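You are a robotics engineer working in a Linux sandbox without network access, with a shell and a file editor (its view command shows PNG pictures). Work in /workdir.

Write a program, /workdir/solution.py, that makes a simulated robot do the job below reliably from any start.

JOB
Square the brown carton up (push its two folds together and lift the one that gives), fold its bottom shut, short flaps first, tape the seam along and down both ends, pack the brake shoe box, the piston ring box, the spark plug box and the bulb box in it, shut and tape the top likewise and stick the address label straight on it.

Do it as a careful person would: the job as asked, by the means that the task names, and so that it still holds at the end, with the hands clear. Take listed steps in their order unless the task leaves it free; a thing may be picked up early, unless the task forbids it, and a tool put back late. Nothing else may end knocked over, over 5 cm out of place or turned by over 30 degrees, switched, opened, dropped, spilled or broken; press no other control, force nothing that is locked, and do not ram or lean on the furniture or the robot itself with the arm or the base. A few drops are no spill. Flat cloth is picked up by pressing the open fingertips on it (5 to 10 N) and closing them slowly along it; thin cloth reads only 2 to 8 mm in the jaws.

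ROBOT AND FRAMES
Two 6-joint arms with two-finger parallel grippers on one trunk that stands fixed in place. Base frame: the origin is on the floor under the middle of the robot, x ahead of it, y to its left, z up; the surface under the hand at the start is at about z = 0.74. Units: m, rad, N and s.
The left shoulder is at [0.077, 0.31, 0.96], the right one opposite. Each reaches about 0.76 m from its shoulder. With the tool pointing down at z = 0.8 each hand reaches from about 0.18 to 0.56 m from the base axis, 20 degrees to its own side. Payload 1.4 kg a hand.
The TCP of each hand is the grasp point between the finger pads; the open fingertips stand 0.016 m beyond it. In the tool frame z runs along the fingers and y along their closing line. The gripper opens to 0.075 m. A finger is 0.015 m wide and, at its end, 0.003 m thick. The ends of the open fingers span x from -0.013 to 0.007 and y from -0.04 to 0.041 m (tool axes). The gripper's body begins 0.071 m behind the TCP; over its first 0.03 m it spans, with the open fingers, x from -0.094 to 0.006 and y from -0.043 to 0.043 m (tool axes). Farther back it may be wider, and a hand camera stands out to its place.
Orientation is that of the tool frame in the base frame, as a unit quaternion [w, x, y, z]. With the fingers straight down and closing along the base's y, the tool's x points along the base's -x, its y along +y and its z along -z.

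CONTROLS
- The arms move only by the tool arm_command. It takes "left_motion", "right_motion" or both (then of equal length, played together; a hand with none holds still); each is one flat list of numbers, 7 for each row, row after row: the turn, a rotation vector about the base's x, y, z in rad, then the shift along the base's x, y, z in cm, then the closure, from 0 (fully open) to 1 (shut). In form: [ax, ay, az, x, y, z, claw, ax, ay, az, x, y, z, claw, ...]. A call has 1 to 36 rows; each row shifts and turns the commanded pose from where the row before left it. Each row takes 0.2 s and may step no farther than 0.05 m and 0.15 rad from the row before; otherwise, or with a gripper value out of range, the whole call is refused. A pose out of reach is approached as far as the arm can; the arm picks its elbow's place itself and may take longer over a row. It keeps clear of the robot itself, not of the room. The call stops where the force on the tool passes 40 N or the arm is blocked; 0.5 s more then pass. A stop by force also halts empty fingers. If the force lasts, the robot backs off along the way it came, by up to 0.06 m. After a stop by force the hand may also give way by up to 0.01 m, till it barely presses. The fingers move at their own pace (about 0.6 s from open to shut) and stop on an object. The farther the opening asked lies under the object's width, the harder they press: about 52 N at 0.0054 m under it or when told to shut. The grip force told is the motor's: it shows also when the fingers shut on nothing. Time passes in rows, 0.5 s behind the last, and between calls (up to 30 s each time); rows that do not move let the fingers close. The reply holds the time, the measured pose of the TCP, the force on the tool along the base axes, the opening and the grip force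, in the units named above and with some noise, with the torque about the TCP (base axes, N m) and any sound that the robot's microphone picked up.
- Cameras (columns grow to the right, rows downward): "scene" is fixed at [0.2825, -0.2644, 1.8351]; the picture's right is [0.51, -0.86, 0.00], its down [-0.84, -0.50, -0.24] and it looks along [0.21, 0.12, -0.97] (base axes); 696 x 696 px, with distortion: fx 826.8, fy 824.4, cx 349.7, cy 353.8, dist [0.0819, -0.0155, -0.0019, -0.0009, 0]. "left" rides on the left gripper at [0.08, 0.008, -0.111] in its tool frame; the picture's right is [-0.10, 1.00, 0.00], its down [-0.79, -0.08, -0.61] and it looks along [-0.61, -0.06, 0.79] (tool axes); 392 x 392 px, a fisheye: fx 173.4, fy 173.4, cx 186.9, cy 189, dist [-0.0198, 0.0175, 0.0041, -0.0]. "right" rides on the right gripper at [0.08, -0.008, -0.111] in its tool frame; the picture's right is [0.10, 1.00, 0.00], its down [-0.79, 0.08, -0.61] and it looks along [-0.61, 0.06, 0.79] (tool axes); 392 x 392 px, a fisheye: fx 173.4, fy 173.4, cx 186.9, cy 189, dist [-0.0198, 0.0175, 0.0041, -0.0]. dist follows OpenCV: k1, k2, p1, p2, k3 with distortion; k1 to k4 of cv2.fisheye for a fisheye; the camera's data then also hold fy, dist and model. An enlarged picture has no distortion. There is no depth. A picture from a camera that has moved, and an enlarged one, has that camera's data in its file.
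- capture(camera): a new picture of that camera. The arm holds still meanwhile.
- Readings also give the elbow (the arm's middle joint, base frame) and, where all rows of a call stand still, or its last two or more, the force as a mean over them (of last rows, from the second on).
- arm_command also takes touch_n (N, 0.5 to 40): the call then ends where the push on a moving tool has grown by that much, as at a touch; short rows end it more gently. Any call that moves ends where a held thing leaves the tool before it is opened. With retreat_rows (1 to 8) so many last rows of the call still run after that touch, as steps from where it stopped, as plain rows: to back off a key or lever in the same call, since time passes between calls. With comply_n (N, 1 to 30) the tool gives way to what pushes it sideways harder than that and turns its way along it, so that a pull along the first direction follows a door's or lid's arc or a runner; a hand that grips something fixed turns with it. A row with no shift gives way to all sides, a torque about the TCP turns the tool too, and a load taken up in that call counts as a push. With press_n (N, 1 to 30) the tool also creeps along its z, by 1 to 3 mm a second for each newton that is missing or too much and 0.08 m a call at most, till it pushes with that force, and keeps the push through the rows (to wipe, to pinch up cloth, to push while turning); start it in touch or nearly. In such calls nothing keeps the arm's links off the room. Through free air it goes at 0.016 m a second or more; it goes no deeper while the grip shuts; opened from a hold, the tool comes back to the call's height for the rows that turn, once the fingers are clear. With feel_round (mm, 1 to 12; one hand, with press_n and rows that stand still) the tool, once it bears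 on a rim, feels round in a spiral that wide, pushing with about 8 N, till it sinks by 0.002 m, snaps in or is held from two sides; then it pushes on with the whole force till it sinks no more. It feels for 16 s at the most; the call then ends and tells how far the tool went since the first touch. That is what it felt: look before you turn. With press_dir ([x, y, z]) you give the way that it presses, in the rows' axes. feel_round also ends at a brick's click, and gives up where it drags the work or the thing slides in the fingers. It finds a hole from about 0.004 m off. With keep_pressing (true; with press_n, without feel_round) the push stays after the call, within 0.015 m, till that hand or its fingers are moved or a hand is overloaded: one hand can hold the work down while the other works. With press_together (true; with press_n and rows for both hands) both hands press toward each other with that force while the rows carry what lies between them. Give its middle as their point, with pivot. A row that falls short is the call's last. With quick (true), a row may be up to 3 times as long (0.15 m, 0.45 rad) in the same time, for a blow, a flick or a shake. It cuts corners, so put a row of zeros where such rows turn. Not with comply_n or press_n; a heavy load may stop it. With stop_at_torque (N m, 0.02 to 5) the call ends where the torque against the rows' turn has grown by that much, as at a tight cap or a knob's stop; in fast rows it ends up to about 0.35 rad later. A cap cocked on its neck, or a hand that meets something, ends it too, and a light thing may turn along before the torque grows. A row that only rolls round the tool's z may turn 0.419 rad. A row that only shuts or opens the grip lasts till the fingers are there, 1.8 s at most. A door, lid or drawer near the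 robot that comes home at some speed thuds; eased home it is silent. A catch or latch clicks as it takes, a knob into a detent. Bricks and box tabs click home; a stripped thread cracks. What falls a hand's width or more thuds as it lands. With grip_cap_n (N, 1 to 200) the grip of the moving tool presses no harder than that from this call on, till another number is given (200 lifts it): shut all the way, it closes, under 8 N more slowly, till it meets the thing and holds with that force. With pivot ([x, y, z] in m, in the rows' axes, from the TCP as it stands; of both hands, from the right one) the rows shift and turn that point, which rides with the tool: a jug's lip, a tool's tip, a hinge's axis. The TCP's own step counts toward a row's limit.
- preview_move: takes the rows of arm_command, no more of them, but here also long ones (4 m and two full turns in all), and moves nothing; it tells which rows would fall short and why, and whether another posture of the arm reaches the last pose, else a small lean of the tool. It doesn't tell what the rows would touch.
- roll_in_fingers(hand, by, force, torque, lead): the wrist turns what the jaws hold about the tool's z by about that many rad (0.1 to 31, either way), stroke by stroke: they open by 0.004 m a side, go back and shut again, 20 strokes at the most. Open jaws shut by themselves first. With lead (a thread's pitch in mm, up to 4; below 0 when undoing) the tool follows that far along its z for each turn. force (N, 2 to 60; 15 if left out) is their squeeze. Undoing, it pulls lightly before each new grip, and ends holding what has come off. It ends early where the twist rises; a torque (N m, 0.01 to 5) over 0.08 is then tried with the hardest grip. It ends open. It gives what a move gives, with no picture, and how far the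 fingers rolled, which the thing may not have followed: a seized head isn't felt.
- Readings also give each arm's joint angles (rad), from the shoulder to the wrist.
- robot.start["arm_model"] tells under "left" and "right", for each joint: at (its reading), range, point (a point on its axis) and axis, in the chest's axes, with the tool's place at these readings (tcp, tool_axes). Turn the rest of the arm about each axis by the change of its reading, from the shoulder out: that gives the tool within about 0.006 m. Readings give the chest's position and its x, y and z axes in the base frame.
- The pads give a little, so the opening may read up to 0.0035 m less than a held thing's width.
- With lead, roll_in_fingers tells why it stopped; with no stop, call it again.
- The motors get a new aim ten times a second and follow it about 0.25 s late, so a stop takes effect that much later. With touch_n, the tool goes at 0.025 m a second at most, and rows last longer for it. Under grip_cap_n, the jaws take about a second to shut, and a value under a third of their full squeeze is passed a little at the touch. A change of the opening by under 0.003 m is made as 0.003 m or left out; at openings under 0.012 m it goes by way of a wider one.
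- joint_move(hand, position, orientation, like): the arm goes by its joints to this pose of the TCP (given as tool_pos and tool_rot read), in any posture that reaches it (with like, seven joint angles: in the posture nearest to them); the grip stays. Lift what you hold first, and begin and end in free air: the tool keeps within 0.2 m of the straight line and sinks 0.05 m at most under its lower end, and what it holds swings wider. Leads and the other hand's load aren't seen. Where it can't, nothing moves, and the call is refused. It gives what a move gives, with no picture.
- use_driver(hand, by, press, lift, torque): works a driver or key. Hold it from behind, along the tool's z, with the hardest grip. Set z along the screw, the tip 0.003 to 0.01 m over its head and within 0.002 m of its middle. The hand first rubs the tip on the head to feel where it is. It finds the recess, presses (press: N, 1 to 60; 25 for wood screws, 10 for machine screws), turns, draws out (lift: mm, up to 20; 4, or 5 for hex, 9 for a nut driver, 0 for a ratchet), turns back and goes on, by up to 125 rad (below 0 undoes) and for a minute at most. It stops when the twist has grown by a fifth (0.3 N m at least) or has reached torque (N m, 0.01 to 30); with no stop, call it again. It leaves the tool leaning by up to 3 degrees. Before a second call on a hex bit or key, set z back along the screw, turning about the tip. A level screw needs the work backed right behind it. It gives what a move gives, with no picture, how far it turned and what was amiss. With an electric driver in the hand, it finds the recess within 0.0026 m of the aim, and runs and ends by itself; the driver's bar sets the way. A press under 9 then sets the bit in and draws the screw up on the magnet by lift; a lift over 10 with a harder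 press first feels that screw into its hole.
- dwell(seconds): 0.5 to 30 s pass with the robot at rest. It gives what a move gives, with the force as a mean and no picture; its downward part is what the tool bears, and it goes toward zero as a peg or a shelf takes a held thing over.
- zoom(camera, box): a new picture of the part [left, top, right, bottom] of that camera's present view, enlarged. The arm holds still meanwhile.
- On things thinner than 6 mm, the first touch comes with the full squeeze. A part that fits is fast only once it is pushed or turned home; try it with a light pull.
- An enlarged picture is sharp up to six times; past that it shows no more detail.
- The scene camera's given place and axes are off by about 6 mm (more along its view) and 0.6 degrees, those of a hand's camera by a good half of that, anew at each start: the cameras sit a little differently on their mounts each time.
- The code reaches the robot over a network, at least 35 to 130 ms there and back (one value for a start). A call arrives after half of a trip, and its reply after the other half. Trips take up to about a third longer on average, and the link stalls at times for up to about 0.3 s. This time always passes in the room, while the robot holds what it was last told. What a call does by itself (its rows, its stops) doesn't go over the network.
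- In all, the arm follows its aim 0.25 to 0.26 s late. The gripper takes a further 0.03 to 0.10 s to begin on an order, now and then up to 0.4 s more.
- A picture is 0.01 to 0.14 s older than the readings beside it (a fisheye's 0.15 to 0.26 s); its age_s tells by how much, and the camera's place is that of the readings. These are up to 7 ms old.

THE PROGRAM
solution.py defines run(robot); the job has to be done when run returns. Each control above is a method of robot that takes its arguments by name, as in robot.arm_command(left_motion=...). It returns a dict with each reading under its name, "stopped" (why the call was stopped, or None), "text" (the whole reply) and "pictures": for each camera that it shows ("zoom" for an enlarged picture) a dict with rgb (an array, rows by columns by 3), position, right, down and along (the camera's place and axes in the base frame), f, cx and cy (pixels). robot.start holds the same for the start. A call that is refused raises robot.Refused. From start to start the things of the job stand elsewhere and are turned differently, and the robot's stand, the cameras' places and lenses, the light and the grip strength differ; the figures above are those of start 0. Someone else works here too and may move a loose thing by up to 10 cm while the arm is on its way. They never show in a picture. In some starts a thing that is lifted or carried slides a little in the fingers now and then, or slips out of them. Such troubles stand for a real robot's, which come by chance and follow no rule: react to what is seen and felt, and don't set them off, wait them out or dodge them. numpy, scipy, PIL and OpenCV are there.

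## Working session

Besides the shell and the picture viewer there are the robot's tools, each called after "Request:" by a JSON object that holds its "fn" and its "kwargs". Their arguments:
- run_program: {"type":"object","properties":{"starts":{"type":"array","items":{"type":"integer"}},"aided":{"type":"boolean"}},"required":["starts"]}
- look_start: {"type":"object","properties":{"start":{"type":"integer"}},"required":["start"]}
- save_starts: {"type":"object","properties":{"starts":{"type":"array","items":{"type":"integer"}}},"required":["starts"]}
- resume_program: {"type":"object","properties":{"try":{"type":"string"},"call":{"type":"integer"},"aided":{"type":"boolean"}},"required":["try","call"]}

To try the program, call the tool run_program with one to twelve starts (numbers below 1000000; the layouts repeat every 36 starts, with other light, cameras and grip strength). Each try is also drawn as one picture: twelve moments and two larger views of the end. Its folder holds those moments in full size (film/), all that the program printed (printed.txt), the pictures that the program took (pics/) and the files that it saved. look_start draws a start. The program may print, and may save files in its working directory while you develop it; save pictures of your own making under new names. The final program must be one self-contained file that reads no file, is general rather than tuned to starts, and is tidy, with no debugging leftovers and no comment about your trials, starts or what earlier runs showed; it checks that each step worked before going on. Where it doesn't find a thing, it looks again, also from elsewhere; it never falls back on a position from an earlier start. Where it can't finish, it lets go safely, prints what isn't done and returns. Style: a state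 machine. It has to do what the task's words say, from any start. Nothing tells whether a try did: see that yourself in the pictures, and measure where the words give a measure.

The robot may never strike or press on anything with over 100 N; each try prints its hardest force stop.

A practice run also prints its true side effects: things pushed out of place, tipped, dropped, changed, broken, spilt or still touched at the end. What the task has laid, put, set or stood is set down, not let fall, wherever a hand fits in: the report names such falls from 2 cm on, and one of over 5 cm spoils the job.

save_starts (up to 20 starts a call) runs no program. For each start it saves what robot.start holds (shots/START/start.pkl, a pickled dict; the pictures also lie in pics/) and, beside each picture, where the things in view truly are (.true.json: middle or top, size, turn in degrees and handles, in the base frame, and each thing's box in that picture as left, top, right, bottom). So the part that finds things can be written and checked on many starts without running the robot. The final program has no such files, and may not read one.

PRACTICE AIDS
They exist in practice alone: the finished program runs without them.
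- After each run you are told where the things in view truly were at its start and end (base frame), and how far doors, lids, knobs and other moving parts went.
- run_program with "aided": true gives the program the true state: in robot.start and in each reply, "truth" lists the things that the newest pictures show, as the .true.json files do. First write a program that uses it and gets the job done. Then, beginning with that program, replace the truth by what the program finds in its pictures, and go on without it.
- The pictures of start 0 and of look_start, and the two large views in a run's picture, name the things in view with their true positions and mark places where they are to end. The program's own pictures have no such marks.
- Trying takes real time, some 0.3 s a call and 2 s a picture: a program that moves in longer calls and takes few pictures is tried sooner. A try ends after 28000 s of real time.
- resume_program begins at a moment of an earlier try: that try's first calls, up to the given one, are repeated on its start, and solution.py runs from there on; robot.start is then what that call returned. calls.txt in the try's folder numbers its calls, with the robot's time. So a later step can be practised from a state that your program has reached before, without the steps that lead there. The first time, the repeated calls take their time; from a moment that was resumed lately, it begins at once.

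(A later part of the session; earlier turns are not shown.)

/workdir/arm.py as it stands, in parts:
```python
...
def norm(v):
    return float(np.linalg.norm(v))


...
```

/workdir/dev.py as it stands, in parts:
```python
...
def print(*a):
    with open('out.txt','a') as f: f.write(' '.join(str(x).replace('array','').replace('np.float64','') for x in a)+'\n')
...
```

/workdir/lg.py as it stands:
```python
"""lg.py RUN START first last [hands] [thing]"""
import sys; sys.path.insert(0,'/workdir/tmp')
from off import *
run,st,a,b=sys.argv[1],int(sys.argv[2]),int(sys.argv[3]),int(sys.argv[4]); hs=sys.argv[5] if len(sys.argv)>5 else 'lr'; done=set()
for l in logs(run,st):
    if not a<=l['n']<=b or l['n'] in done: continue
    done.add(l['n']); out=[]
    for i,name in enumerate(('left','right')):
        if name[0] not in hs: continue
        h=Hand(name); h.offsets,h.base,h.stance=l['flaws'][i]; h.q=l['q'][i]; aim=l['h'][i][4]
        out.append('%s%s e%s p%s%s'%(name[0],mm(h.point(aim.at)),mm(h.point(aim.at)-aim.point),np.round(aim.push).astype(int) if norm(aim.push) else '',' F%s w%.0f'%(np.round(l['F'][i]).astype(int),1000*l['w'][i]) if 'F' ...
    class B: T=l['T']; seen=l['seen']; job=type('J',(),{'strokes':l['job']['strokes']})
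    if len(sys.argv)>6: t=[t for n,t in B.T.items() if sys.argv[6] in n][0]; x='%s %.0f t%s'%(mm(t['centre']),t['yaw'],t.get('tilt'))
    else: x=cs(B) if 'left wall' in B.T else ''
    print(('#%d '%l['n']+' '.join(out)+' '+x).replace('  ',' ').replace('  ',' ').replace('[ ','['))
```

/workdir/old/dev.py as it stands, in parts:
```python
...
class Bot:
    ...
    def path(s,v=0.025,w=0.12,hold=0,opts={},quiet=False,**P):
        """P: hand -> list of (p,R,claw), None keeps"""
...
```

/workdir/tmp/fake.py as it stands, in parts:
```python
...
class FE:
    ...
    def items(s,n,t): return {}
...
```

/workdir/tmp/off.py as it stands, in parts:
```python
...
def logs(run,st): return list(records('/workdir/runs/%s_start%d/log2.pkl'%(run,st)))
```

```bash
cd /workdir && cat lk.py; cat tmp/off.py | head -40; python3 lk.py 450 3 107:15:529,534,549,559 107:9:315,323
```

```text
"""lk.py SIZE COLS RUN:START:n,n,n ... : montage of recorded looks with the fitted carton"""
import sys; sys.path.insert(0,'/workdir/tmp')
from off import *
ims=[]
for arg in sys.argv[3:]:
    run,st,ns=arg.split(':'); d='/workdir/runs/%s_start%s'%(run,st); ns=[int(n) for n in ns.split(',')]
    fits={f['n']:f for f in records(d+'/fits.pkl')} if os.path.exists(d+'/fits.pkl') else {}
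    rs=list(records(d+'/looks.pkl'))
    for n in ns:
        r=min(rs,key=lambda r:abs(r['n']-n)); e,v=restore(int(st),r); f=fits.get(r['n'])
        im=draw(v,f['found'].blocks() if f and f['found'] else [],k=1 if v.shape[0]>500 else 2); cv2.putText(im,'%s #%d'%(st,r['n']),(10,30),0,1,(255,255,255),2); ims.append(im)
sheet(ims,int(sys.argv[2]),int(sys.argv[1]))
"""offline helpers"""
import sys; sys.path.insert(0,'/workdir')
from dev import *
from builtins import print
import json,time,warnings; warnings.simplefilter('ignore')
class Bot:
    def __init__(s,start): s.start=start; s.pic=None
    def capture(s,camera): return {'pictures':{camera:s.pic or s.start['pictures'][camera]}}
    def zoom(s,camera,box): return {'pictures':{'zoom':s.pic}}
def eye_for(n):
    st=pickle.load(open('/workdir/shots/%d/start.pkl'%n,'rb')); st.pop('text',None); a=Arms(Bot(st)); return Eye(a)
def truth(n,cam='scene'): return {t['name']:t for t in json.load(open('/workdir/shots/%d/pics/000_%s.true.json'%(n,cam)))['things']}
SF=pickle.load(open('/workdir/tmp/scenefit.pkl','rb'))
def true_mount(e,n):
    x=SF[n]; x=x[0] if isinstance(x,tuple) else x; R=e.scene.R; e.mounts['scene']=np.r_[R.T@x[:3],R.T@x[3:6]]
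def replay(e,r,hand=None):
    for h,q,w,c in zip(e.arms.hands,r['q'],r['w'],r['carried']): h.q,h.width,h.carried=q,w,c
    e.arms.robot.pic={**r['pic'],'rgb':cv2.imdecode(r['pic']['rgb'],1)}
    return e.view(hand and getattr(e.arms,hand))
def draw(view,blocks,k=1,colour=(0,255,0),im=None):
    if im is None: im=cv2.resize(np.clip(view.rgb*(1-0.3*view.hidden[...,None])+30*view.hidden[...,None]*np.array([1,0,1]),0,255).astype(np.uint8)[...,::-1],None,fx=k,fy=k)
    for b in blocks:
        for a,c in corners(b)[RIDGES]:
            cv2.polylines(im,[np.int32(((view.lens.project(np.linspace(a,c,6))+0.5)*k-0.5)*16)],False,colour,1,cv2.LINE_AA,4)
    return im
def sheet(ims,cols,size,f='/workdir/tmp/a.png'):
    ims=[cv2.resize(i,(size,size),interpolation=cv2.INTER_AREA) for i in ims]
    while len(ims)%cols: ims.append(ims[0]*0)
    cv2.imwrite(f,np.vstack([np.hstack(ims[i:i+cols]) for i in range(0,len(ims),cols)]))
def restore(st,r):
    e=eye_for(st%36); e.mounts,e.edges=r['mounts'],r['edges']; e.arms.wait=lambda t:None
    for h,d in zip(e.arms.hands,r['flaws']): h.offsets,h.base,h.stance=d
    return e,replay(e,r,r['hand'])
def look(run,st,n): return min(records('/workdir/runs/%s_start%d/looks.pkl'%(run,st)),key=lambda r:abs(r['n']-n))
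def logs(run,st): return list(records('/workdir/runs/%s_start%d/log2.pkl'%(run,st)))
```

View /workdir/tmp/a.png

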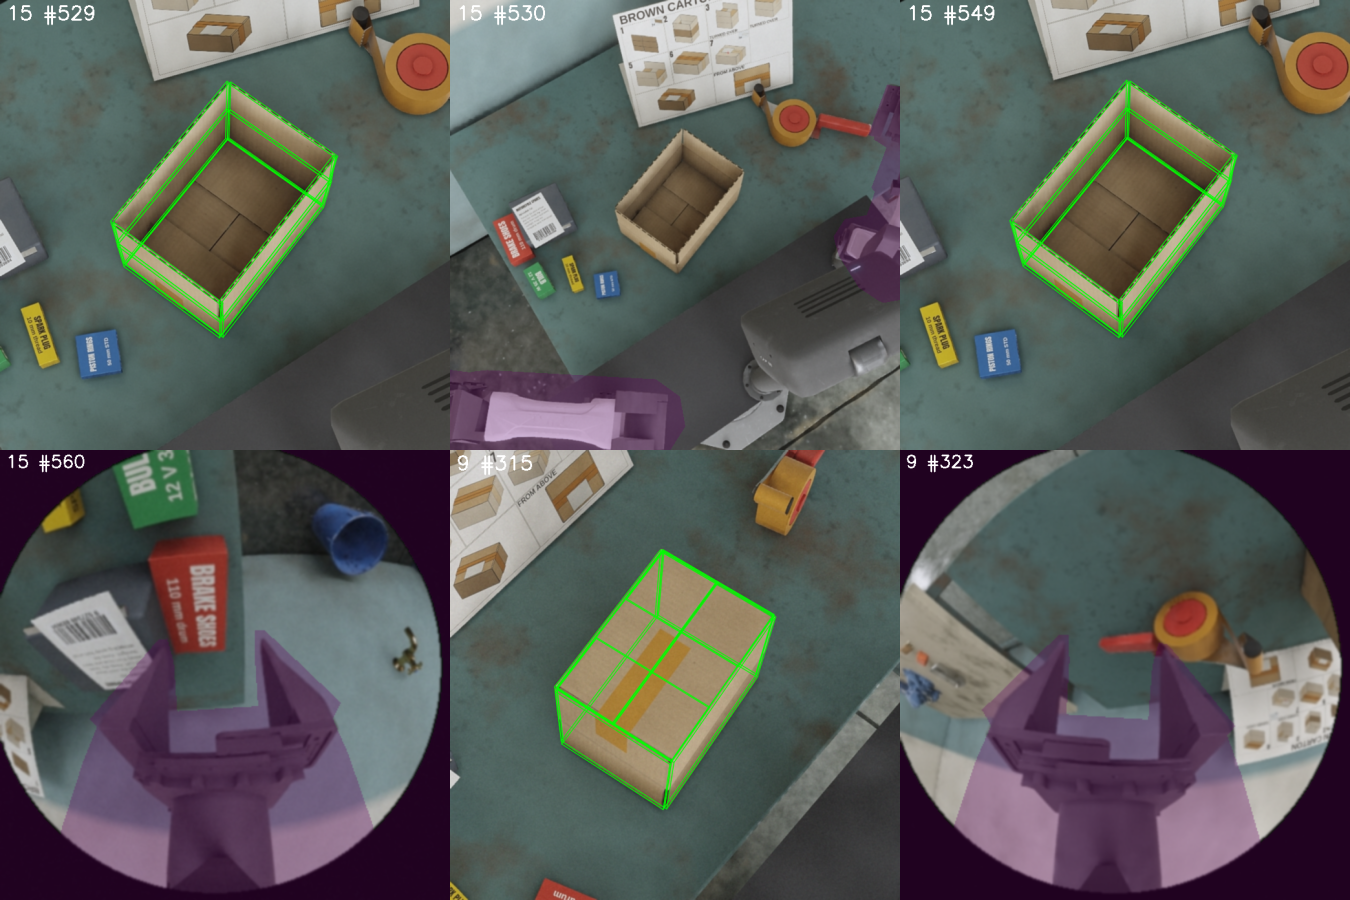

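```bash
cd /workdir && python3 lg.py 107 15 222 234 lr | cut -c1-220; echo; python3 lg.py 107 15 253 262 lr | cut -c1-220; echo; python3 lg.py 107 11 200 211 lr | cut -c1-220; echo;  sed -n '/== long_flaps/,/== tape/p' runs/107_start11/out.txt | cut -c1-150 | head -20
```

```text
#222 l[314 -41 940] e[-2 1 -5] p[0 0 -3] F[0 0 4] w2 r[356 -166 993] e[-2 -1 0] p F[3 1 3] w50 C [380 -122 876] y17 p0 fb=71 lb=88 rb=88
#223 l[315 -41 939] e[-1 1 -5] p[0 0 -3] F[1 0 3] w2 r[351 -170 943] e[-8 -5 -9] p[2 1 -6] F[-2 -1 8] w50 C [381 -121 876] y17 p0 fb=72 lb=88 rb=88
#224 l[314 -41 944] e[-2 1 -5] p F[1 0 -2] w16 r[352 -169 944] e[-6 -4 -8] p[2 1 -6] F[-2 -2 6] w50 C [383 -120 876] y17 p0 fb=71 lb=88 rb=88
#225 l[330 25 958] e[2 -2 -1] p F[-1 -2 -3] w16 r[354 -169 944] e[-5 -4 -8] p[2 1 -6] F[-1 -2 8] w50 C [385 -120 876] y17 p0 fb=70 lb=88 rb=88
#226 l[328 26 957] e[0 0 -2] p F[-1 -2 -3] w16 r[351 -170 922] e[-12 -7 -12] p[0 0 -18] F[0 0 20] w50 C [384 -120 876] y17 p0 fb=90 lb=90 rb=90
#227 l[464 -14 977] e[-14 5 -13] p F[2 -1 -1] w75 r[352 -170 922] e[-11 -6 -11] p[0 0 -18] F[0 -1 21] w50 C [385 -120 876] y17 p0 fb=90 lb=90 rb=90
#228 l[433 -37 980] e[1 -4 -10] p[-6 -2 -1] F[12 -3 0] w64 r[354 -169 928] e[-8 -6 -6] p[6 2 -18] F[-6 -2 20] w50 C [382 -120 876] y17 p0 bb=12 fb=90 lb=90 rb=90
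#229 l[418 -31 979] e[-4 4 -8] p[-6 -2 -2] F[11 -3 1] w53 r[350 -169 929] e[-11 -5 -5] p[6 2 -18] F[-6 0 19] w50 C [374 -117 876] y21 p0 bb=13 fb=90 lb=90 rb=90
#230 l[413 -31 978] e[0 6 -3] p[-6 -2 -4] F[9 -2 3] w46 r[349 -169 927] e[-13 -4 -7] p[6 2 -18] F[-6 0 17] w50 C [372 -117 876] y21 p0 bb=14 fb=90 lb=90 rb=90
#231 l[414 -32 976] e[7 8 7] p[-6 -2 -6] F[6 2 8] w46 r[350 -168 925] e[-13 -3 -9] p[6 2 -18] F[-9 -2 17] w50 C [373 -116 876] y21 p0 bb=15 fb=90 lb=90 rb=90
#232 l[419 -33 956] e[15 7 2] p[-5 -1 -9] F[6 3 10] w46 r[350 -168 925] e[-13 -2 -9] p[5 1 -18] F[-9 -2 19] w50 C [373 -116 876] y21 p0 bb=13 fb=90 lb=90 rb=90
#233 l[403 -38 942] e[0 0 0] p F[2 2 2] w45 r[347 -169 930] e[0 0 0] p F[-2 -2 5] w50 C [370 -117 876] y21 p0 bb=9 fb=90 lb=90 rb=90
#234 l[403 -37 942] e[0 0 0] p F[2 0 1] w57 r[348 -168 931] e[1 1 1] p F[-2 0 4] w50 C [371 -117 876] y22 p0 bb=5 fb=89 lb=89 rb=89

#253 l[300 17 959] e[1 -1 1] p F[3 -4 -2] w16 r[352 -168 922] e[-10 -4 -12] p[0 0 -18] F[0 0 20] w50 C [377 -117 876] y23 p0 bb=3 fb=90 lb=90 rb=90
#254 l[446 0 986] e[-9 4 -4] p F[1 -1 1] w75 r[352 -168 922] e[-10 -3 -12] p[0 0 -18] F[0 1 20] w50 C [377 -117 876] y23 p0 bb=3 fb=90 lb=90 rb=90
#255 l[410 -25 981] e[0 -1 -9] p[-5 -2 -1] F[11 0 0] w64 r[355 -164 926] e[-7 0 -8] p[5 2 -18] F[-6 -2 18] w50 C [374 -116 876] y24 p0 bb=14 fb=90 lb=90 rb=90
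#256 l[398 -24 981] e[-3 5 -6] p[-5 -2 -2] F[8 -1 2] w53 r[352 -166 929] e[-9 1 -5] p[5 2 -18] F[-5 1 16] w50 C [367 -115 876] y27 p0 bb=14 fb=90 lb=90 rb=90
#257 l[390 -26 980] e[-2 7 -1] p[-5 -2 -4] F[9 -1 4] w46 r[349 -167 929] e[-11 1 -5] p[5 2 -18] F[-6 2 18] w50 C [363 -117 876] y29 p0 bb=14 fb=90 lb=90 rb=90
#258 l[391 -28 974] e[4 7 5] p[-5 -2 -6] F[5 2 8] w46 r[349 -167 925] e[-12 1 -9] p[5 2 -18] F[-10 0 17] w50 C [363 -117 876] y29 p0 bb=16 fb=90 lb=90 rb=90
#259 l[396 -27 955] e[12 9 1] p[-5 -2 -9] F[4 3 10] w46 r[349 -167 925] e[-14 1 -9] p[5 2 -18] F[-10 1 17] w50 C [363 -117 876] y29 p0 bb=13 fb=90 lb=90 rb=90
#260 l[395 -26 938] e[17 12 -5] p[-3 -1 -11] F[8 2 8] w46 r[345 -169 925] e[-20 0 -9] p[3 1 -18] F[-7 0 18] w50 C [359 -119 876] y29 p0 bb=8 fb=90 ft=4 lb=90 rb=90
#261 l[366 -33 930] e[23 28 -3] p[0 0 -16] F[1 6 16] w52 r[336 -171 922] e[-15 -3 -1] p[0 0 -18] F[-1 -1 22] w50 C [355 -122 876] y29 p0 bb=11 fb=90 ft=7 lb=90 rb=90
#262 l[361 -34 929] e[18 27 -4] p[0 0 -16] F[0 6 16] w52 r[346 -169 972] e[-5 -1 0] p F[0 0 -2] w50 C [351 -123 875] y29 p0 bb=11 bt=-7 fb=55 ft=7? lb=90 rb=90

#200 l[309 -35 942] e[-2 2 -3] p[0 0 -3] F[2 -1 4] w3 r[344 -167 941] e[-8 -6 -12] p[2 1 -6] F[-1 -2 7] w50 C [382 -119 876] y15 p0 fb=72 lb=88 rb=88
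#201 l[309 -35 946] e[-2 2 -3] p F[0 -2 -3] w16 r[347 -165 942] e[-5 -5 -10] p[2 1 -6] F[0 -1 7] w50 C [385 -118 876] y16 p0 fb=70 lb=88 rb=88
#202 l[327 31 957] e[2 0 -2] p F[-1 -2 -2] w16 r[347 -165 942] e[-5 -4 -10] p[2 1 -6] F[-1 0 6] w50 C [385 -118 876] y16 p0 fb=70 lb=88 rb=88
#203 l[326 31 956] e[1 1 -2] p F[0 -1 -3] w16 r[345 -167 921] e[-12 -7 -13] p[0 0 -18] F[-1 -1 20] w50 C [385 -118 876] y16 p0 fb=90 lb=90 rb=90
#204 l[463 -10 990] e[-11 7 -1] p F[1 -1 0] w75 r[345 -166 921] e[-11 -6 -13] p[0 0 -18] F[0 -1 20] w50 C [386 -118 876] y16 p0 bt=3 fb=90 lb=90 rb=90
#205 l[431 -29 979] e[3 1 -11] p[-6 -1 -1] F[11 -1 1] w64 r[348 -166 927] e[-8 -6 -7] p[6 1 -18] F[-5 -1 18] w50 C [384 -118 876] y16 p0 bb=12 bt=3? fb=90 lb=90 rb=90
#206 l[419 -26 979] e[1 6 -8] p[-6 -2 -2] F[11 -3 1] w53 r[343 -164 927] e[-11 -4 -7] p[6 2 -18] F[-5 -2 18] w50 C [378 -116 876] y18 p0 bb=12 bt=3? fb=90 lb=90 rb=90
#207 l[413 -26 978] e[5 8 -4] p[-6 -1 -4] F[10 -1 1] w46 r[342 -166 927] e[-13 -4 -7] p[6 1 -18] F[-6 -1 17] w50 C [375 -116 876] y19 p0 bb=14 bt=3? fb=90 lb=90 rb=90
#208 l[411 -27 975] e[9 9 6] p[-6 -1 -6] F[7 2 9] w46 r[343 -166 924] e[-13 -4 -10] p[6 1 -18] F[-9 -2 18] w50 C [376 -116 876] y19 p0 bb=17 bt=3? fb=90 lb=90 rb=90
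#209 l[415 -29 960] e[16 8 5] p[-5 -1 -9] F[7 4 10] w46 r[343 -166 924] e[-14 -3 -10] p[5 1 -18] F[-10 -2 18] w50 C [376 -116 876] y19 p0 bb=17 bt=3? fb=90 lb=90 rb=90
#210 l[402 -33 943] e[0 0 0] p F[1 1 1] w46 r[340 -166 928] e[0 0 0] p F[-2 -1 5] w50 C [372 -117 876] y19 p0 bb=10 bt=3? fb=90 ft=3 lb=90 rb=90
#211 l[403 -33 943] e[0 0 0] p F[2 0 2] w58 r[342 -165 929] e[2 1 1] p F[0 -1 5] w50 C [374 -116 876] y19 p0 bb=7 bt=3? fb=89 lb=89 rb=89

== long_flaps #189 t419 r14
 #192 B[ 373 -125] y15 70/75/2/0 q0.7 1.0 e[-6 -6] -0 C [ 379 -119  876] y15 p0 lb=77 rb=71
  #210 stopped in row 2 (left hand): the arm was blocked (hand on s [1. 1. 1.] [-2. -1.  5.]
long_flaps: a move was cut short: stopped in row 2 (left hand): the arm was blocked (hand on something outside); the commanded pose is now the m
 #219 B[ 370 -118] y22 90/90/90/3 q0.4 0.9 e[-5 -5] 0 C [ 375 -113  876] y22 p0 bb=5? fb=52 lb=86? rb=88
== long_flaps #219 t485 r16
 #220 B[ 369 -117] y22 86/86/52/3 q0.7 1.0 e[-6 -4] 0 C [ 375 -113  876] y22 p0 bb=5? fb=52 lb=86? rb=88
 #222 B[ 369 -116] y22 86/86/51/3 q0.5 0.9 e[-5 -3] -0 C [ 375 -113  876] y22 p0 bb=5 fb=52 lb=86 rb=88
  #237 stopped in row 2 (left hand): the arm was blocked (hand on s [2. 2. 0.] [-2. -1.  5.]
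long_flaps: a move was cut short: stopped in row 2 (left hand): the arm was blocked (hand on something outside); the commanded pose is now the m
 #246 B[ 361 -111] y29 90/90/90/3 q0.5 0.9 e[-6 -6] -1 C [ 368 -105  876] y30 p0 bb=7? fb=52 lb=87? rb=87
== long_flaps #246 t535 r17
 #247 B[ 362 -109] y30 86/82/52/4 q0.5 0.9 e[-6 -4] 0 C [ 368 -105  876] y30 p0 bb=7? fb=52 lb=87? rb=87
 #249 B[ 362 -109] y30 86/82/52/4 q0.7 1.0 e[-6 -4] -0 C [ 368 -105  876] y30 p0 bb=7 fb=52 lb=87 rb=87
== tape #267 t580 r18
== long_flaps #545 t1180 r33
 #548 B[374 -78] y18 63/62/3/-3 q0.7 0.8 e[-6 -6] 0 C [380 -72 792] y198 p180 lt=60 rt=66
== tape #569 t1240 r35
```

```bash
cd /workdir && python3 - <<'E'
import sys; sys.path.insert(0,'tmp')
from off import *
for st,a,b in ((9,303,325),(15,329,345)):
  last=None
  for l in logs(107,st):
    if a<=l['n']<=b:
        t=l['T']['red tape gun']
        if t!=last: print(st,l['n'],{k:v for k,v in t.items() if k not in('name','box')})
        last=t
last=None
for l in logs(107,15):
    t=l['T'].get('address label')
    if t and (last is None or norm(np.array(t['centre'])-last)>0.003): print(l['n'],l['job']['state'],t['centre'],t['yaw']); last=np.array(t['centre'])
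E
python3 lg.py 107 9 300 307 r gun| cut -c1-200;python3 lg.py 107 15 327 334 r gun| cut -c1-200; python3 lg.py 107 1 462 468 l
```

```text
9 303 {'centre': [0.412, -0.48, 0.77], 'size': [0.307, 0.125, 0.058], 'yaw': 43.0, 'tilt': 3, 'foot_top_z': [0.737, 0.804], 'handles': [[0.356, -0.557, 0.77]]}
9 304 {'centre': [0.414, -0.482, 0.824], 'size': [0.307, 0.125, 0.058], 'yaw': 43.0, 'tilt': 6, 'foot_top_z': [0.785, 0.863], 'handles': [[0.357, -0.558, 0.828]]}
9 305 {'centre': [0.448, -0.375, 0.981], 'size': [0.307, 0.125, 0.058], 'yaw': 95.0, 'tilt': 92, 'foot_top_z': [0.814, 1.147], 'handles': [[0.448, -0.39, 1.074]]}
9 313 {'centre': [0.502, -0.518, 0.789], 'size': [0.307, 0.125, 0.058], 'yaw': 104.0, 'tilt': 90, 'foot_top_z': [0.676, 0.903], 'handles': [[0.525, -0.609, 0.772]]}
15 329 {'centre': [0.462, -0.655, 0.769], 'size': [0.307, 0.125, 0.058], 'yaw': -1.0, 'tilt': 0, 'foot_top_z': [0.74, 0.798], 'handles': [[0.369, -0.67, 0.769]]}
15 331 {'centre': [0.463, -0.654, 0.769], 'size': [0.307, 0.125, 0.058], 'yaw': -2.0, 'tilt': 0, 'foot_top_z': [0.74, 0.799], 'handles': [[0.369, -0.668, 0.769]]}
15 332 {'centre': [0.464, -0.655, 0.818], 'size': [0.307, 0.125, 0.058], 'yaw': -1.0, 'tilt': 1, 'foot_top_z': [0.787, 0.848], 'handles': [[0.37, -0.67, 0.818]]}
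15 334 {'centre': [0.29, -0.789, 0.769], 'size': [0.307, 0.125, 0.058], 'yaw': 2.0, 'tilt': 0, 'foot_top_z': [0.74, 0.798], 'handles': [[0.197, -0.81, 0.769]]}
0 calibrate [0.522, 0.143, 0.815] -66.0
176 square [0.534, 0.228, 0.815] -91.0
#300 r[369 -530 829] e[-1 0 2] p F[-3 3 0] w60 [414 -483 769] 42 t0
#301 r[374 -531 768] e[-3 3 1] p F[0 0 2] w60 [414 -483 769] 42 t0
#302 r[375 -532 768] e[-2 2 1] p F[0 -1 2] w60 [414 -483 769] 42 t0
#303 r[376 -532 768] e[-1 2 1] p F[-2 0 6] w22 [412 -480 770] 43 t3
#304 r[378 -533 827] e[1 1 0] p F[0 0 -5] w22 [414 -482 824] 43 t6
#305 r[421 -282 861] e[-9 4 -4] p F[3 -3 -2] w22 [448 -375 981] 95 t92
#306 r[459 -368 1057] e[0 0 0] p F[0 -1 0] w0 [448 -375 981] 95 t92
#307 r[459 -368 1057] e[0 0 0] p F[0 0 1] w0 [448 -375 981] 95 t92
#327 r[413 -683 773] e[1 -1 6] p F[0 0 2] w60 [462 -655 769] -1 t0
#328 r[414 -684 772] e[2 -2 5] p F[-1 0 2] w60 [462 -655 769] -1 t0
#329 r[412 -681 767] e[-1 1 0] p F[-5 6 1] w60 [462 -655 769] -1 t0
#330 r[411 -681 767] e[-1 1 0] p F[-6 6 0] w60 [462 -655 769] -1 t0
#331 r[411 -682 767] e[-1 0 0] p F[-6 6 1] w22 [463 -654 769] -2 t0
#332 r[414 -683 819] e[1 -1 -8] p F[1 0 -6] w22 [464 -655 818] -1 t1
#333 r[367 -667 935] e[0 0 0] p F[0 0 0] w0 [464 -655 818] -1 t1
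#334 r[367 -667 935] e[0 0 0] p F[-1 0 0] w0 [290 -789 769] 2 t0
#462 l[218 498 1003] e[-2 -2 3] p F[2 1 2] w64 C [369 -60 792] y199 p180 
#463 l[218 498 1003] e[-2 -2 3] p F[2 1 2] w64 C [369 -60 792] y199 p180 
#464 l[479 168 820] e[0 1 4] p F[-5 3 0] w75 C [363 -82 792] y198 p180 
#465 l[479 167 819] e[1 0 3] p F[-6 4 2] w75 C [363 -83 792] y198 p180 
#466 l[479 168 818] e[1 1 2] p F[-6 2 0] w75 C [363 -83 792] y198 p180 
#467 l[479 168 818] e[1 1 2] p F[-6 2 1] w75 C [363 -83 792] y198 p180 
#468 l[479 168 818] e[1 1 2] p F[-6 2 1] w75 C [363 -83 792] y198 p180 
```

```bash
cd /workdir && cat eye.py; grep -l "left the tool" runs/*/out.txt | while read f; do echo $f $(grep "cut short.*left the tool" $f | cut -c1-12 | tr '\n' ' '); done
```

```text
from vis import *

# --------------------------------------------------------------------------
# Finding the things
# --------------------------------------------------------------------------
COLOURS = {**dict(zip(ITEMS, ('red', 'blue', 'yellow', 'green'))), 'label': 'white', 'carton': 'card'}
FLAW_SPREAD = np.r_[np.radians((0.8, 0.8, 0.8, 3, 2, 3)), [0.015] * 3, np.radians([0.3] * 3)]
MOUNT_SPREAD = np.r_[[0.006] * 3, np.radians([0.6] * 3)]
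FINGER_HULL = np.array([(-0.015, -0.002, 0.019), (0.009, -0.002, 0.019), (0.009, 0.005, 0.019), (-0.015, 0.005, 0.019),
                        (0.009, -0.002, -0.071), (0.009, 0.03, -0.06), (-0.09, -0.002, -0.065), (-0.09, 0.03, -0.065)])
PALM_HULL = np.array(list(product((-0.09, 0.014), (-0.055, 0.055), (-0.062, -0.09, -0.12, -0.2))))
CAMERA_HULL = np.array(list(product((0.0, 0.105), (-0.03, 0.03), (-0.08, -0.15))))
SPOKES = np.array([unit(way) for way in product((-1, 0, 1), repeat=3) if any(way)])


def placed(thing, x):
    """A thing as it lies on the table, with another x, y and yaw."""
    if isinstance(thing, Block):
        return Block(vec(x[0], x[1], thing.centre[2]), thing.size, rot(Z, x[2]))
    return thing.moved(x[:2], x[2])


def place_of(thing):
    return vec(*thing.centre[:2], bearing(thing.R[:, 0])) if isinstance(thing, Block) else vec(*thing.c[:2], thing.yaw)


def blocks_of(thing):
    return [thing] if isinstance(thing, Block) else thing.blocks()


def feeder(label):
    return lying(label.centre + 0.026 * label.R[:, 0], bearing(label.R[:, 0]), FEEDER)


def gun_parts(gun):
    """The red parts: the handle, and the hub of the roll as a star of strips."""
    hub = gun.centre + gun.R @ HUB
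    return [Block(gun.centre + gun.R @ (-0.0935, HANDLE[1], 0), (0.12, HANDLE_WIDTH, 0.028), gun.R)] + [
        Block(hub, (2 * HUB_RADIUS * cos(11.25), 2 * HUB_RADIUS * sin(11.25), 0), rot(Z, angle))
        for angle in np.arange(0, 180, 22.5)]


class Eye:
    """Finds things by their colours and outlines, with cameras whose true places it works out first."""

    def __init__(self, arms):
        self.arms = arms
        self.mounts = dict.fromkeys(('scene', 'left', 'right'), np.zeros(6))    # shift and turn, in the lens's axes
        self.scene = Lens(arms.robot.start['pictures']['scene'])
        self.edges = None             # the table's near and left edge

    # ---- pictures --------------------------------------------------------
    @staticmethod
    def true_lens(told, mount, hand=None, chain=None, q=None):
        lens = told.moved(turned(told.R @ mount[3:]), told.position, told.R @ mount[:3])
        if hand:
            (p, R), (true_p, true_R) = hand.told.chain(q)[:2], chain.chain(q)[:2]
            lens = lens.moved(true_R @ R.T, p, true_p - p)
        return lens

    def view(self, hand=None, around=None):
        """A picture by a hand's camera or by the scene camera, this one enlarged around a point if given."""
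        camera = hand.name if hand else 'scene'
        if hand:
            self.arms.wait(0.8)
        if around is None:
            picture = self.arms.read(self.arms.robot.capture(camera=camera))['pictures'][camera]
        else:
            half = min(340, 0.3 * self.scene.scale(around))
            middle = np.clip(self.scene.project(around), half, 695 - half)
            box = [int(edge) for edge in (*(middle - half), *(middle + half))]
            picture = self.arms.read(self.arms.robot.zoom(camera=camera, box=box))['pictures']['zoom']
        told = Lens(picture)
        view = View(picture['rgb'], self.true_lens(told, self.mounts[camera], hand, hand, hand and hand.q))
        view.taken = told, hand, hand and hand.q
        for arm in self.arms.hands:
            self.blot(view, arm, arm is hand)
        return view

    @staticmethod
    def blot(view, hand, own):
        """Marks where an arm hides the room."""
        p, R, joints, _ = hand.chain(hand.q)
        hulls = [(FINGER_HULL + hand.width / 2 * Y) * (1, side, 1) for side in (1, -1)] + [PALM_HULL]
        hulls += [ball[:3] + ball[3] * SPOKES for ball in hand.carried] + [CAMERA_HULL] * (not own)
        hulls = [p + hull @ R.T for hull in hulls]
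        if not own:
            links = np.vstack([joints[1:5], p + R @ (-0.044, 0, -0.166)])
            hulls += [np.vstack([a + 0.058 * SPOKES, b + 0.058 * SPOKES]) for a, b in zip(links, links[1:])]
        for hull in hulls:
            if own or ((hull - view.lens.position) @ view.lens.R[:, 2]).min() > 0:
                view.paint(view.hidden, hull)

    def hiding(self, hand, aim):
        """The share of the working area that an arm would hide from the scene camera."""
        points = np.array(list(product(np.arange(0.22, 0.72, 0.04), np.arange(-0.42, 0.36, 0.04), (TABLE, 0.95))))
        p, _, joints, _ = hand.chain(hand.angles(aim))
        links = np.vstack([joints[1:5], p])
        rays = points - self.scene.position
        arm = np.linspace(links[:-1], links[1:], 5).reshape(-1, 1, 3) - self.scene.position
        return np.mean(np.linalg.norm(np.cross(arm, rays), axis=-1).min(0) < 0.07 * np.linalg.norm(rays, axis=1))

    @staticmethod
    def fit(view, model, colour, start, spread):
        """Brings a model's outline on to the one in the picture; it has to be near it already."""
        reach = np.clip(0.008 * view.lens.scale(model(start)[0].centre), 4, 9)
        x, (outline,) = adjust(lambda x: [(view, view.lens, model(x), colour, ())], start, spread,
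                               (reach, 0.6 * reach, 3, 2.5))
        return x, outline

    # ---- the cameras' true places ------------------------------------------
    @staticmethod
    def sightings(view, lens, things, before):
        return [(view, lens, blocks_of(thing), COLOURS[name], before[name]) for name, thing in things.items()]

    def align(self, view, things, before):
        """The outlines of known things in a picture of a hand that may be some degrees off."""
        _, hand, q = view.taken
        pivot, marks = hand.chain(q)[0], []
        for name, thing in things.items():
            inside = [block.centre + (k * CORNERS * block.size) @ block.R.T for block in blocks_of(thing)
                      for k in ((0.9, 0.6) if name == 'carton' else (0.5,))]
            marks.append((cv2.GaussianBlur(view.evidence(COLOURS[name]), (0, 0), 2), np.vstack(inside)))

        def lens(x):
            return view.lens.moved(turned(x[3:]), pivot, x[:3])

        def worth(x):
            return sum(sample(image, lens(x).project(points)).mean() for image, points in marks) - 12 * x @ x

        start = max((np.r_[ZERO, turn] for turn in product(np.radians(np.arange(-9, 10, 2.25)), repeat=3)), key=worth)
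        return adjust(lambda x: self.sightings(view, lens(x), things, before), start, np.repeat((0.02, 0.1), 3), (10, 7, 4, 2.5))[1]

    def calibrate(self, views, things):
        """Fits the flaws of the arms, the mounts of the cameras and the things' places to all the pictures at once."""
        def in_front(view):
            solids = [things[name] for name in ITEMS if name in things] + [feeder(things[name]) for name in things if name == 'label']
            return {name: [solid for solid in solids if name == 'carton' or name != 'label'
                           and norm(solid.centre - view.lens.position) < norm(thing.centre - view.lens.position)]
                    for name, thing in things.items()}

        used, outlines = [], []
        for view in views:
            before = in_front(view)
            found = (self.align(view, things, before) if view.taken[1]
                     else [Outline(*sighting, 3) for sighting in self.sightings(view, view.lens, things, before)])
            if sum(outline.met > 0.5 and len(outline.offsets) > 6 for outline in found) >= 2:
                used, outlines = used + [(view, before)], outlines + found
        if min(sum(view.taken[1] is hand for view, _ in used) for hand in self.arms.hands) < 5:
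            raise Trouble('the hands see too little to find their true places')

        def split(x):
            return dict(zip(self.mounts, x[:18].reshape(3, 6))), dict(zip(self.arms.hands, x[18:42].reshape(2, 12)))

        def scene(x):
            (mounts, flaws), sightings = split(x), []
            chains = {hand: Chain(hand.side, flaws[hand]) for hand in flaws}
            moved = {name: placed(things[name], place) for name, place in zip(things, x[42:].reshape(-1, 3))}
            for view, before in used:
                told, hand, q = view.taken
                lens = self.true_lens(told, mounts[hand.name if hand else 'scene'], hand, chains.get(hand), q)
                sightings += self.sightings(view, lens, moved, before)
            return sightings

        start = np.r_[np.zeros(42), np.ravel([place_of(thing) for thing in things.values()])]
        spread = np.r_[MOUNT_SPREAD, np.tile(0.55 * MOUNT_SPREAD, 2), np.tile(FLAW_SPREAD, 2), np.tile((0.05, 0.05, 10), len(things))]
        x, _ = adjust(scene, start, spread, (40, 8, 2), outlines)
        self.mounts, flaws = split(x)
        for hand in flaws:
            hand.amend(flaws[hand])
        self.report = x, [np.concatenate([o.errors(*s[1:3]) for o, s in zip(outlines, scene(x)) if s[0] is view]) for view, _ in used]

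    # ---- things ----------------------------------------------------------
    def table(self, view):
        cells = np.uint8(view.map(view.mask('table'), TABLE, (0.17, -0.6), (1.0, 0.7)) > 0.5)
        cells = cv2.morphologyEx(cells, cv2.MORPH_OPEN, np.ones((7, 7), np.uint8))
        near = np.argmax(cells.sum(1) > 40)
        columns = cells[near:near + 150].sum(0)
        left = len(columns) - np.argmax(columns[::-1] > 0.4 * np.percentile(columns[400:475], 80))
        self.edges = max(0.2, 0.17 + CELL * near), -0.6 + CELL * left

    def region(self, right):
        return vec(self.edges[0] - 0.05, right), vec(0.9, self.edges[1] + 0.03)

    def find(self, view, name, shapes, region):
        """The best fit of any of the shapes on any large patch of the thing's colour, or None."""
        colour, found = COLOURS[name], []
        for shape in shapes:
            patches = view.patches(colour, shape.centre[2] + shape.size[2] / 4, *region)
            for patch in [patch for patch in patches if 0.3 < patch.size[:2].prod() / shape.size[:2].prod() < 4][:2]:
                for turn in (0, 90):
                    x, worth = view.match(lambda x: [placed(shape, x)], colour, place_of(patch) + turn * Z, (0.004, 0.004, 8), 3)
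                    block = placed(shape, x)
                    around = view.share([Block(block.centre, block.size + (0.08, 0.08, 0), block.R)], colour)
                    if view.share([block], colour) > max(0.55, 1.7 * around) and x[1] < self.edges[1]:
                        found.append((worth * (1 if shape is shapes[0] else 0.88), shape, x))
        if not found:
            return None
        _, shape, x = max(found, key=lambda entry: entry[0])
        x, outline = self.fit(view, lambda x: [placed(shape, x)], colour, x, vec(0.02, 0.02, 20))
        return placed(shape, x) if outline.met > 0.55 else None

    def item(self, view, name, carton):
        """An item that lies on any of its faces, on the table or on the flat carton."""
        def lying_at(under):
            shapes = [lying(ZERO, 0, ITEMS[name][order], under) for order in ([0, 1, 2], [0, 2, 1], [1, 2, 0])]
            return self.find(view, name, shapes, self.region(-0.42))

        item = lying_at(TABLE)
        if item and isinstance(carton, Tube) and min(block.distance(item.centre) for block in carton.blocks()) < item.size[2] / 2:
            return lying_at(TABLE + 2 * CARD)
        return item

    def item_again(self, view, name, item):
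        """An item near where it was, with its axes named as they were."""
        found = self.find(view, name, [item], (item.centre[:2] - 0.17, item.centre[:2] + 0.17))
        if not found:
            return item if view.share([item], COLOURS[name]) > 0.6 else None
        turn = wrap(place_of(found)[2] - place_of(item)[2], 90 if item.size[0] - item.size[1] < 0.004 else 180)
        return item.moved(found.centre, rot(Z, turn))

    @staticmethod
    def inside(view, name, box):
        """Whether an item shows in the open carton."""
        hollow = Block(box.c - WALL / 2 * Z, (SHORT, LONG, WALL), box.R)
        return view.share([hollow], COLOURS[name]) > 0.01

    def label(self, view):
        """The label on its feeder, with x away from the robot."""
        label = self.find(view, 'label', [lying(ZERO, 0, LABEL, TABLE + FEEDER[2])], self.region(-0.2))
        return label and placed(label, vec(*label.centre[:2], wrap(place_of(label)[2], 180)))

    def label_near(self, view, label):
        """The label about where it is thought to be, in the hand or on the lid, or None."""
        def model(x):
            return [label.moved(label.centre + (*x[:2], 0), rot(Z, x[2]))]

        x, _ = view.match(model, 'white', ZERO, (0.008, 0.008, 8))
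        x, outline = self.fit(view, model, 'white', x, vec(0.01, 0.01, 10))
        return model(x)[0] if outline.met > 0.4 and view.share(model(x), 'white') > 0.5 else None

    def leaflet(self, view, label):
        """A block round the leaflet, which stands across the back of the table."""
        for rim in view.rims('white', TABLE, (self.edges[0] + 0.3, -0.8), (self.edges[0] + 0.62, 0.3))[:1]:
            if label:
                rim = rim[~hides(Block(label.centre, LABEL + 0.03, label.R), view.lens.position, np.insert(rim, 2, TABLE, 1))]
            if len(rim) > 300:
                hull = cv2.convexHull(rim)[:, 0]
                hull = np.insert(hull[hull[:, 0] < hull[:, 0].min() + 0.13], 2, 0.87, 1)
                ends = min(zip(hull, np.roll(hull, 1, 0)), key=lambda ends: 3 * (ends[0] + ends[1])[0] - abs(ends[0] - ends[1])[1])
                R = rot(Z, wrap(bearing(ends[0] - ends[1]) + 90, 180))
                foot = (hull - ends[0]) @ R
                low, high = np.sort(foot[foot[:, 0] < 0.03, 1])[[0, -1]]
                return Block(ends[0] + R @ (0.1, (low + high) / 2, 0), (0.2, high - low, 0.27), R)
        return None

    def carton_anywhere(self, view, *states):
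        """The carton in one of these states, wherever it has got to."""
        for patch in view.patches('card', TABLE + 0.05, (self.edges[0] - 0.12, -0.62), (self.edges[0] + 0.44, 0.3))[:1]:
            return self.carton(view, *(state.moved(patch.centre, state.yaw + turn) for state in states for turn in (0, 40, -40)))
        return None

    def overview(self, view):
        """Whatever shows of the things as they lie at first."""
        self.table(view)
        carton = self.carton_anywhere(view, Tube(ZERO, 0, 2))
        things = {name: self.item(view, name, carton) for name in ITEMS}
        label = self.label(view)
        things.update(label=label, carton=carton, leaflet=self.leaflet(view, label))
        return {name: thing for name, thing in things.items() if thing}

    def gun(self, view):
        found = []
        for patch in view.patches('red', TABLE + 0.04, (self.edges[0] - 0.1, -0.9), (0.8, -0.1))[:3]:
            hub = patch.size[1] > 0.045
            for turn in range(0, 360, 45 if hub else 180):
                yaw = place_of(patch)[2] + turn
                xy = patch.centre - rot(Z, yaw) @ (HUB if hub else (-0.0935, HANDLE[1], 0))
                found.append(view.match(lambda x: gun_parts(lying(x, x[2], GUN)), 'red', vec(*xy[:2], yaw), (0.008, 0.008, 8), 3))
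        if not found:
            return None
        x = max(found, key=lambda entry: entry[1])[0]
        x, outline = self.fit(view, lambda x: gun_parts(lying(x, x[2], GUN)), 'red', x, vec(0.02, 0.02, 20))
        parts = gun_parts(lying(x, x[2], GUN))
        return lying(x, x[2], GUN) if min(view.share(parts[:1], 'red'), view.share(parts[1:], 'red')) > 0.6 else None

    def carton(self, view, *guesses):
        """The carton in whichever of the guessed states fits best, or None."""
        def state(guess, x):
            return placed(guess, x).bent(x[3]) if len(x) > 3 else placed(guess, x)

        found = []
        for guess in guesses:
            free = isinstance(guess, Tube) and not guess.shut and guess.angle > 5
            for trial in [guess] + [guess.bent(angle) for angle in (2, 15, 30, 45, 60, 72, 110) if free]:
                x, worth = view.match(lambda x: placed(trial, x).blocks(), 'card', place_of(trial), (0.016, 0.016, 6))
                doubt = 0.01 * (trial is not guess) + 0.6 * min(norm(x[:2] - trial.c[:2]), 0.06)
                found.append((worth * (1 - doubt), placed(trial, x), x, free and trial.angle > 5))
        _, guess, x, free = max(found, key=lambda entry: entry[0])
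        if isinstance(guess, Box):
            guess = self.flaps(view, guess)
        x = np.r_[x, guess.angle] if free else x
        x, outline = self.fit(view, lambda x: state(guess, x).blocks(), 'card', x, vec(0.01, 0.01, 5, 2)[:len(x)])
        carton = state(guess, x)
        self.quality = outline.met, view.share(carton.blocks(), 'card')
        if outline.met < 0.2 or view.share(carton.blocks(), 'card') < 0.55:
            return None
        return self.flaps(view, carton) if isinstance(carton, Box) else carton

    @staticmethod
    def flaps(view, box):
        """The carton with its upper flaps at the angles where their free edges show."""
        light = cv2.GaussianBlur(np.log(view.rgb.sum(2)), (0, 0), 0.8)
        found = box.moved(box.c, box.yaw)
        for index, side in enumerate(SIDES):
            if box.angle[side] >= 90:
                continue
            across = np.cross(Z, box.out(side)) * (SHORT if index < 2 else LONG)
            angles = np.arange(-30, 100, 1.5)
            points = np.array([box.on(side, angle, FLAP, -CARD / 2) for angle in angles])[:, None]
            points = points + np.linspace(-0.42, 0.42, 25)[:, None] * across
            pixels = view.lens.project(points)
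            step = unit((pixels[0, -1] - pixels[0, 0])[::-1] * (1, -1)) * 0.0025 * view.lens.scale(box.c)
            seen = sample(view.hidden, pixels, 0, 1) == 0
            for block in [block for i, block in enumerate(box.blocks()) if i != 2 * index + 1]:
                seen &= ~hides(block, view.lens.position, points + 0.004 * Z)
            contrast = np.minimum(abs(sample(light, pixels + step) - sample(light, pixels - step)), 0.4)
            worth = (contrast * seen).sum(1) / (seen.sum(1) + 4)
            found.angle[side] = angles[np.argmax((worth + 0.02) * (1 + 2 * np.exp(-((angles - box.angle[side]) / 20) ** 2)))]
        return found

    @staticmethod
    def taped(view, box):
        """The shares of the seam's right half and of its left half that tape covers."""
        seam = box.c + CARD * Z + np.linspace(0, 0.112, 20)[:, None] * np.array([[-box.a], [box.a]])
        near, far, *bare = (sample(view.strength * view.mask('card'), view.lens.project(seam + aside * box.f))
                            for aside in (-0.006, 0.006, -0.065, 0.065))
        return (np.minimum(near, far) > max(0.52, 1.9 * np.median(bare))).mean(1)
runs/103_start26/out.txt tape: a move
runs/106_start0/out.txt long_flaps:
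runs/107_start15/out.txt tape: a move
runs/107_start23/out.txt clear: a mov
runs/107_start9/out.txt tape: a move
```

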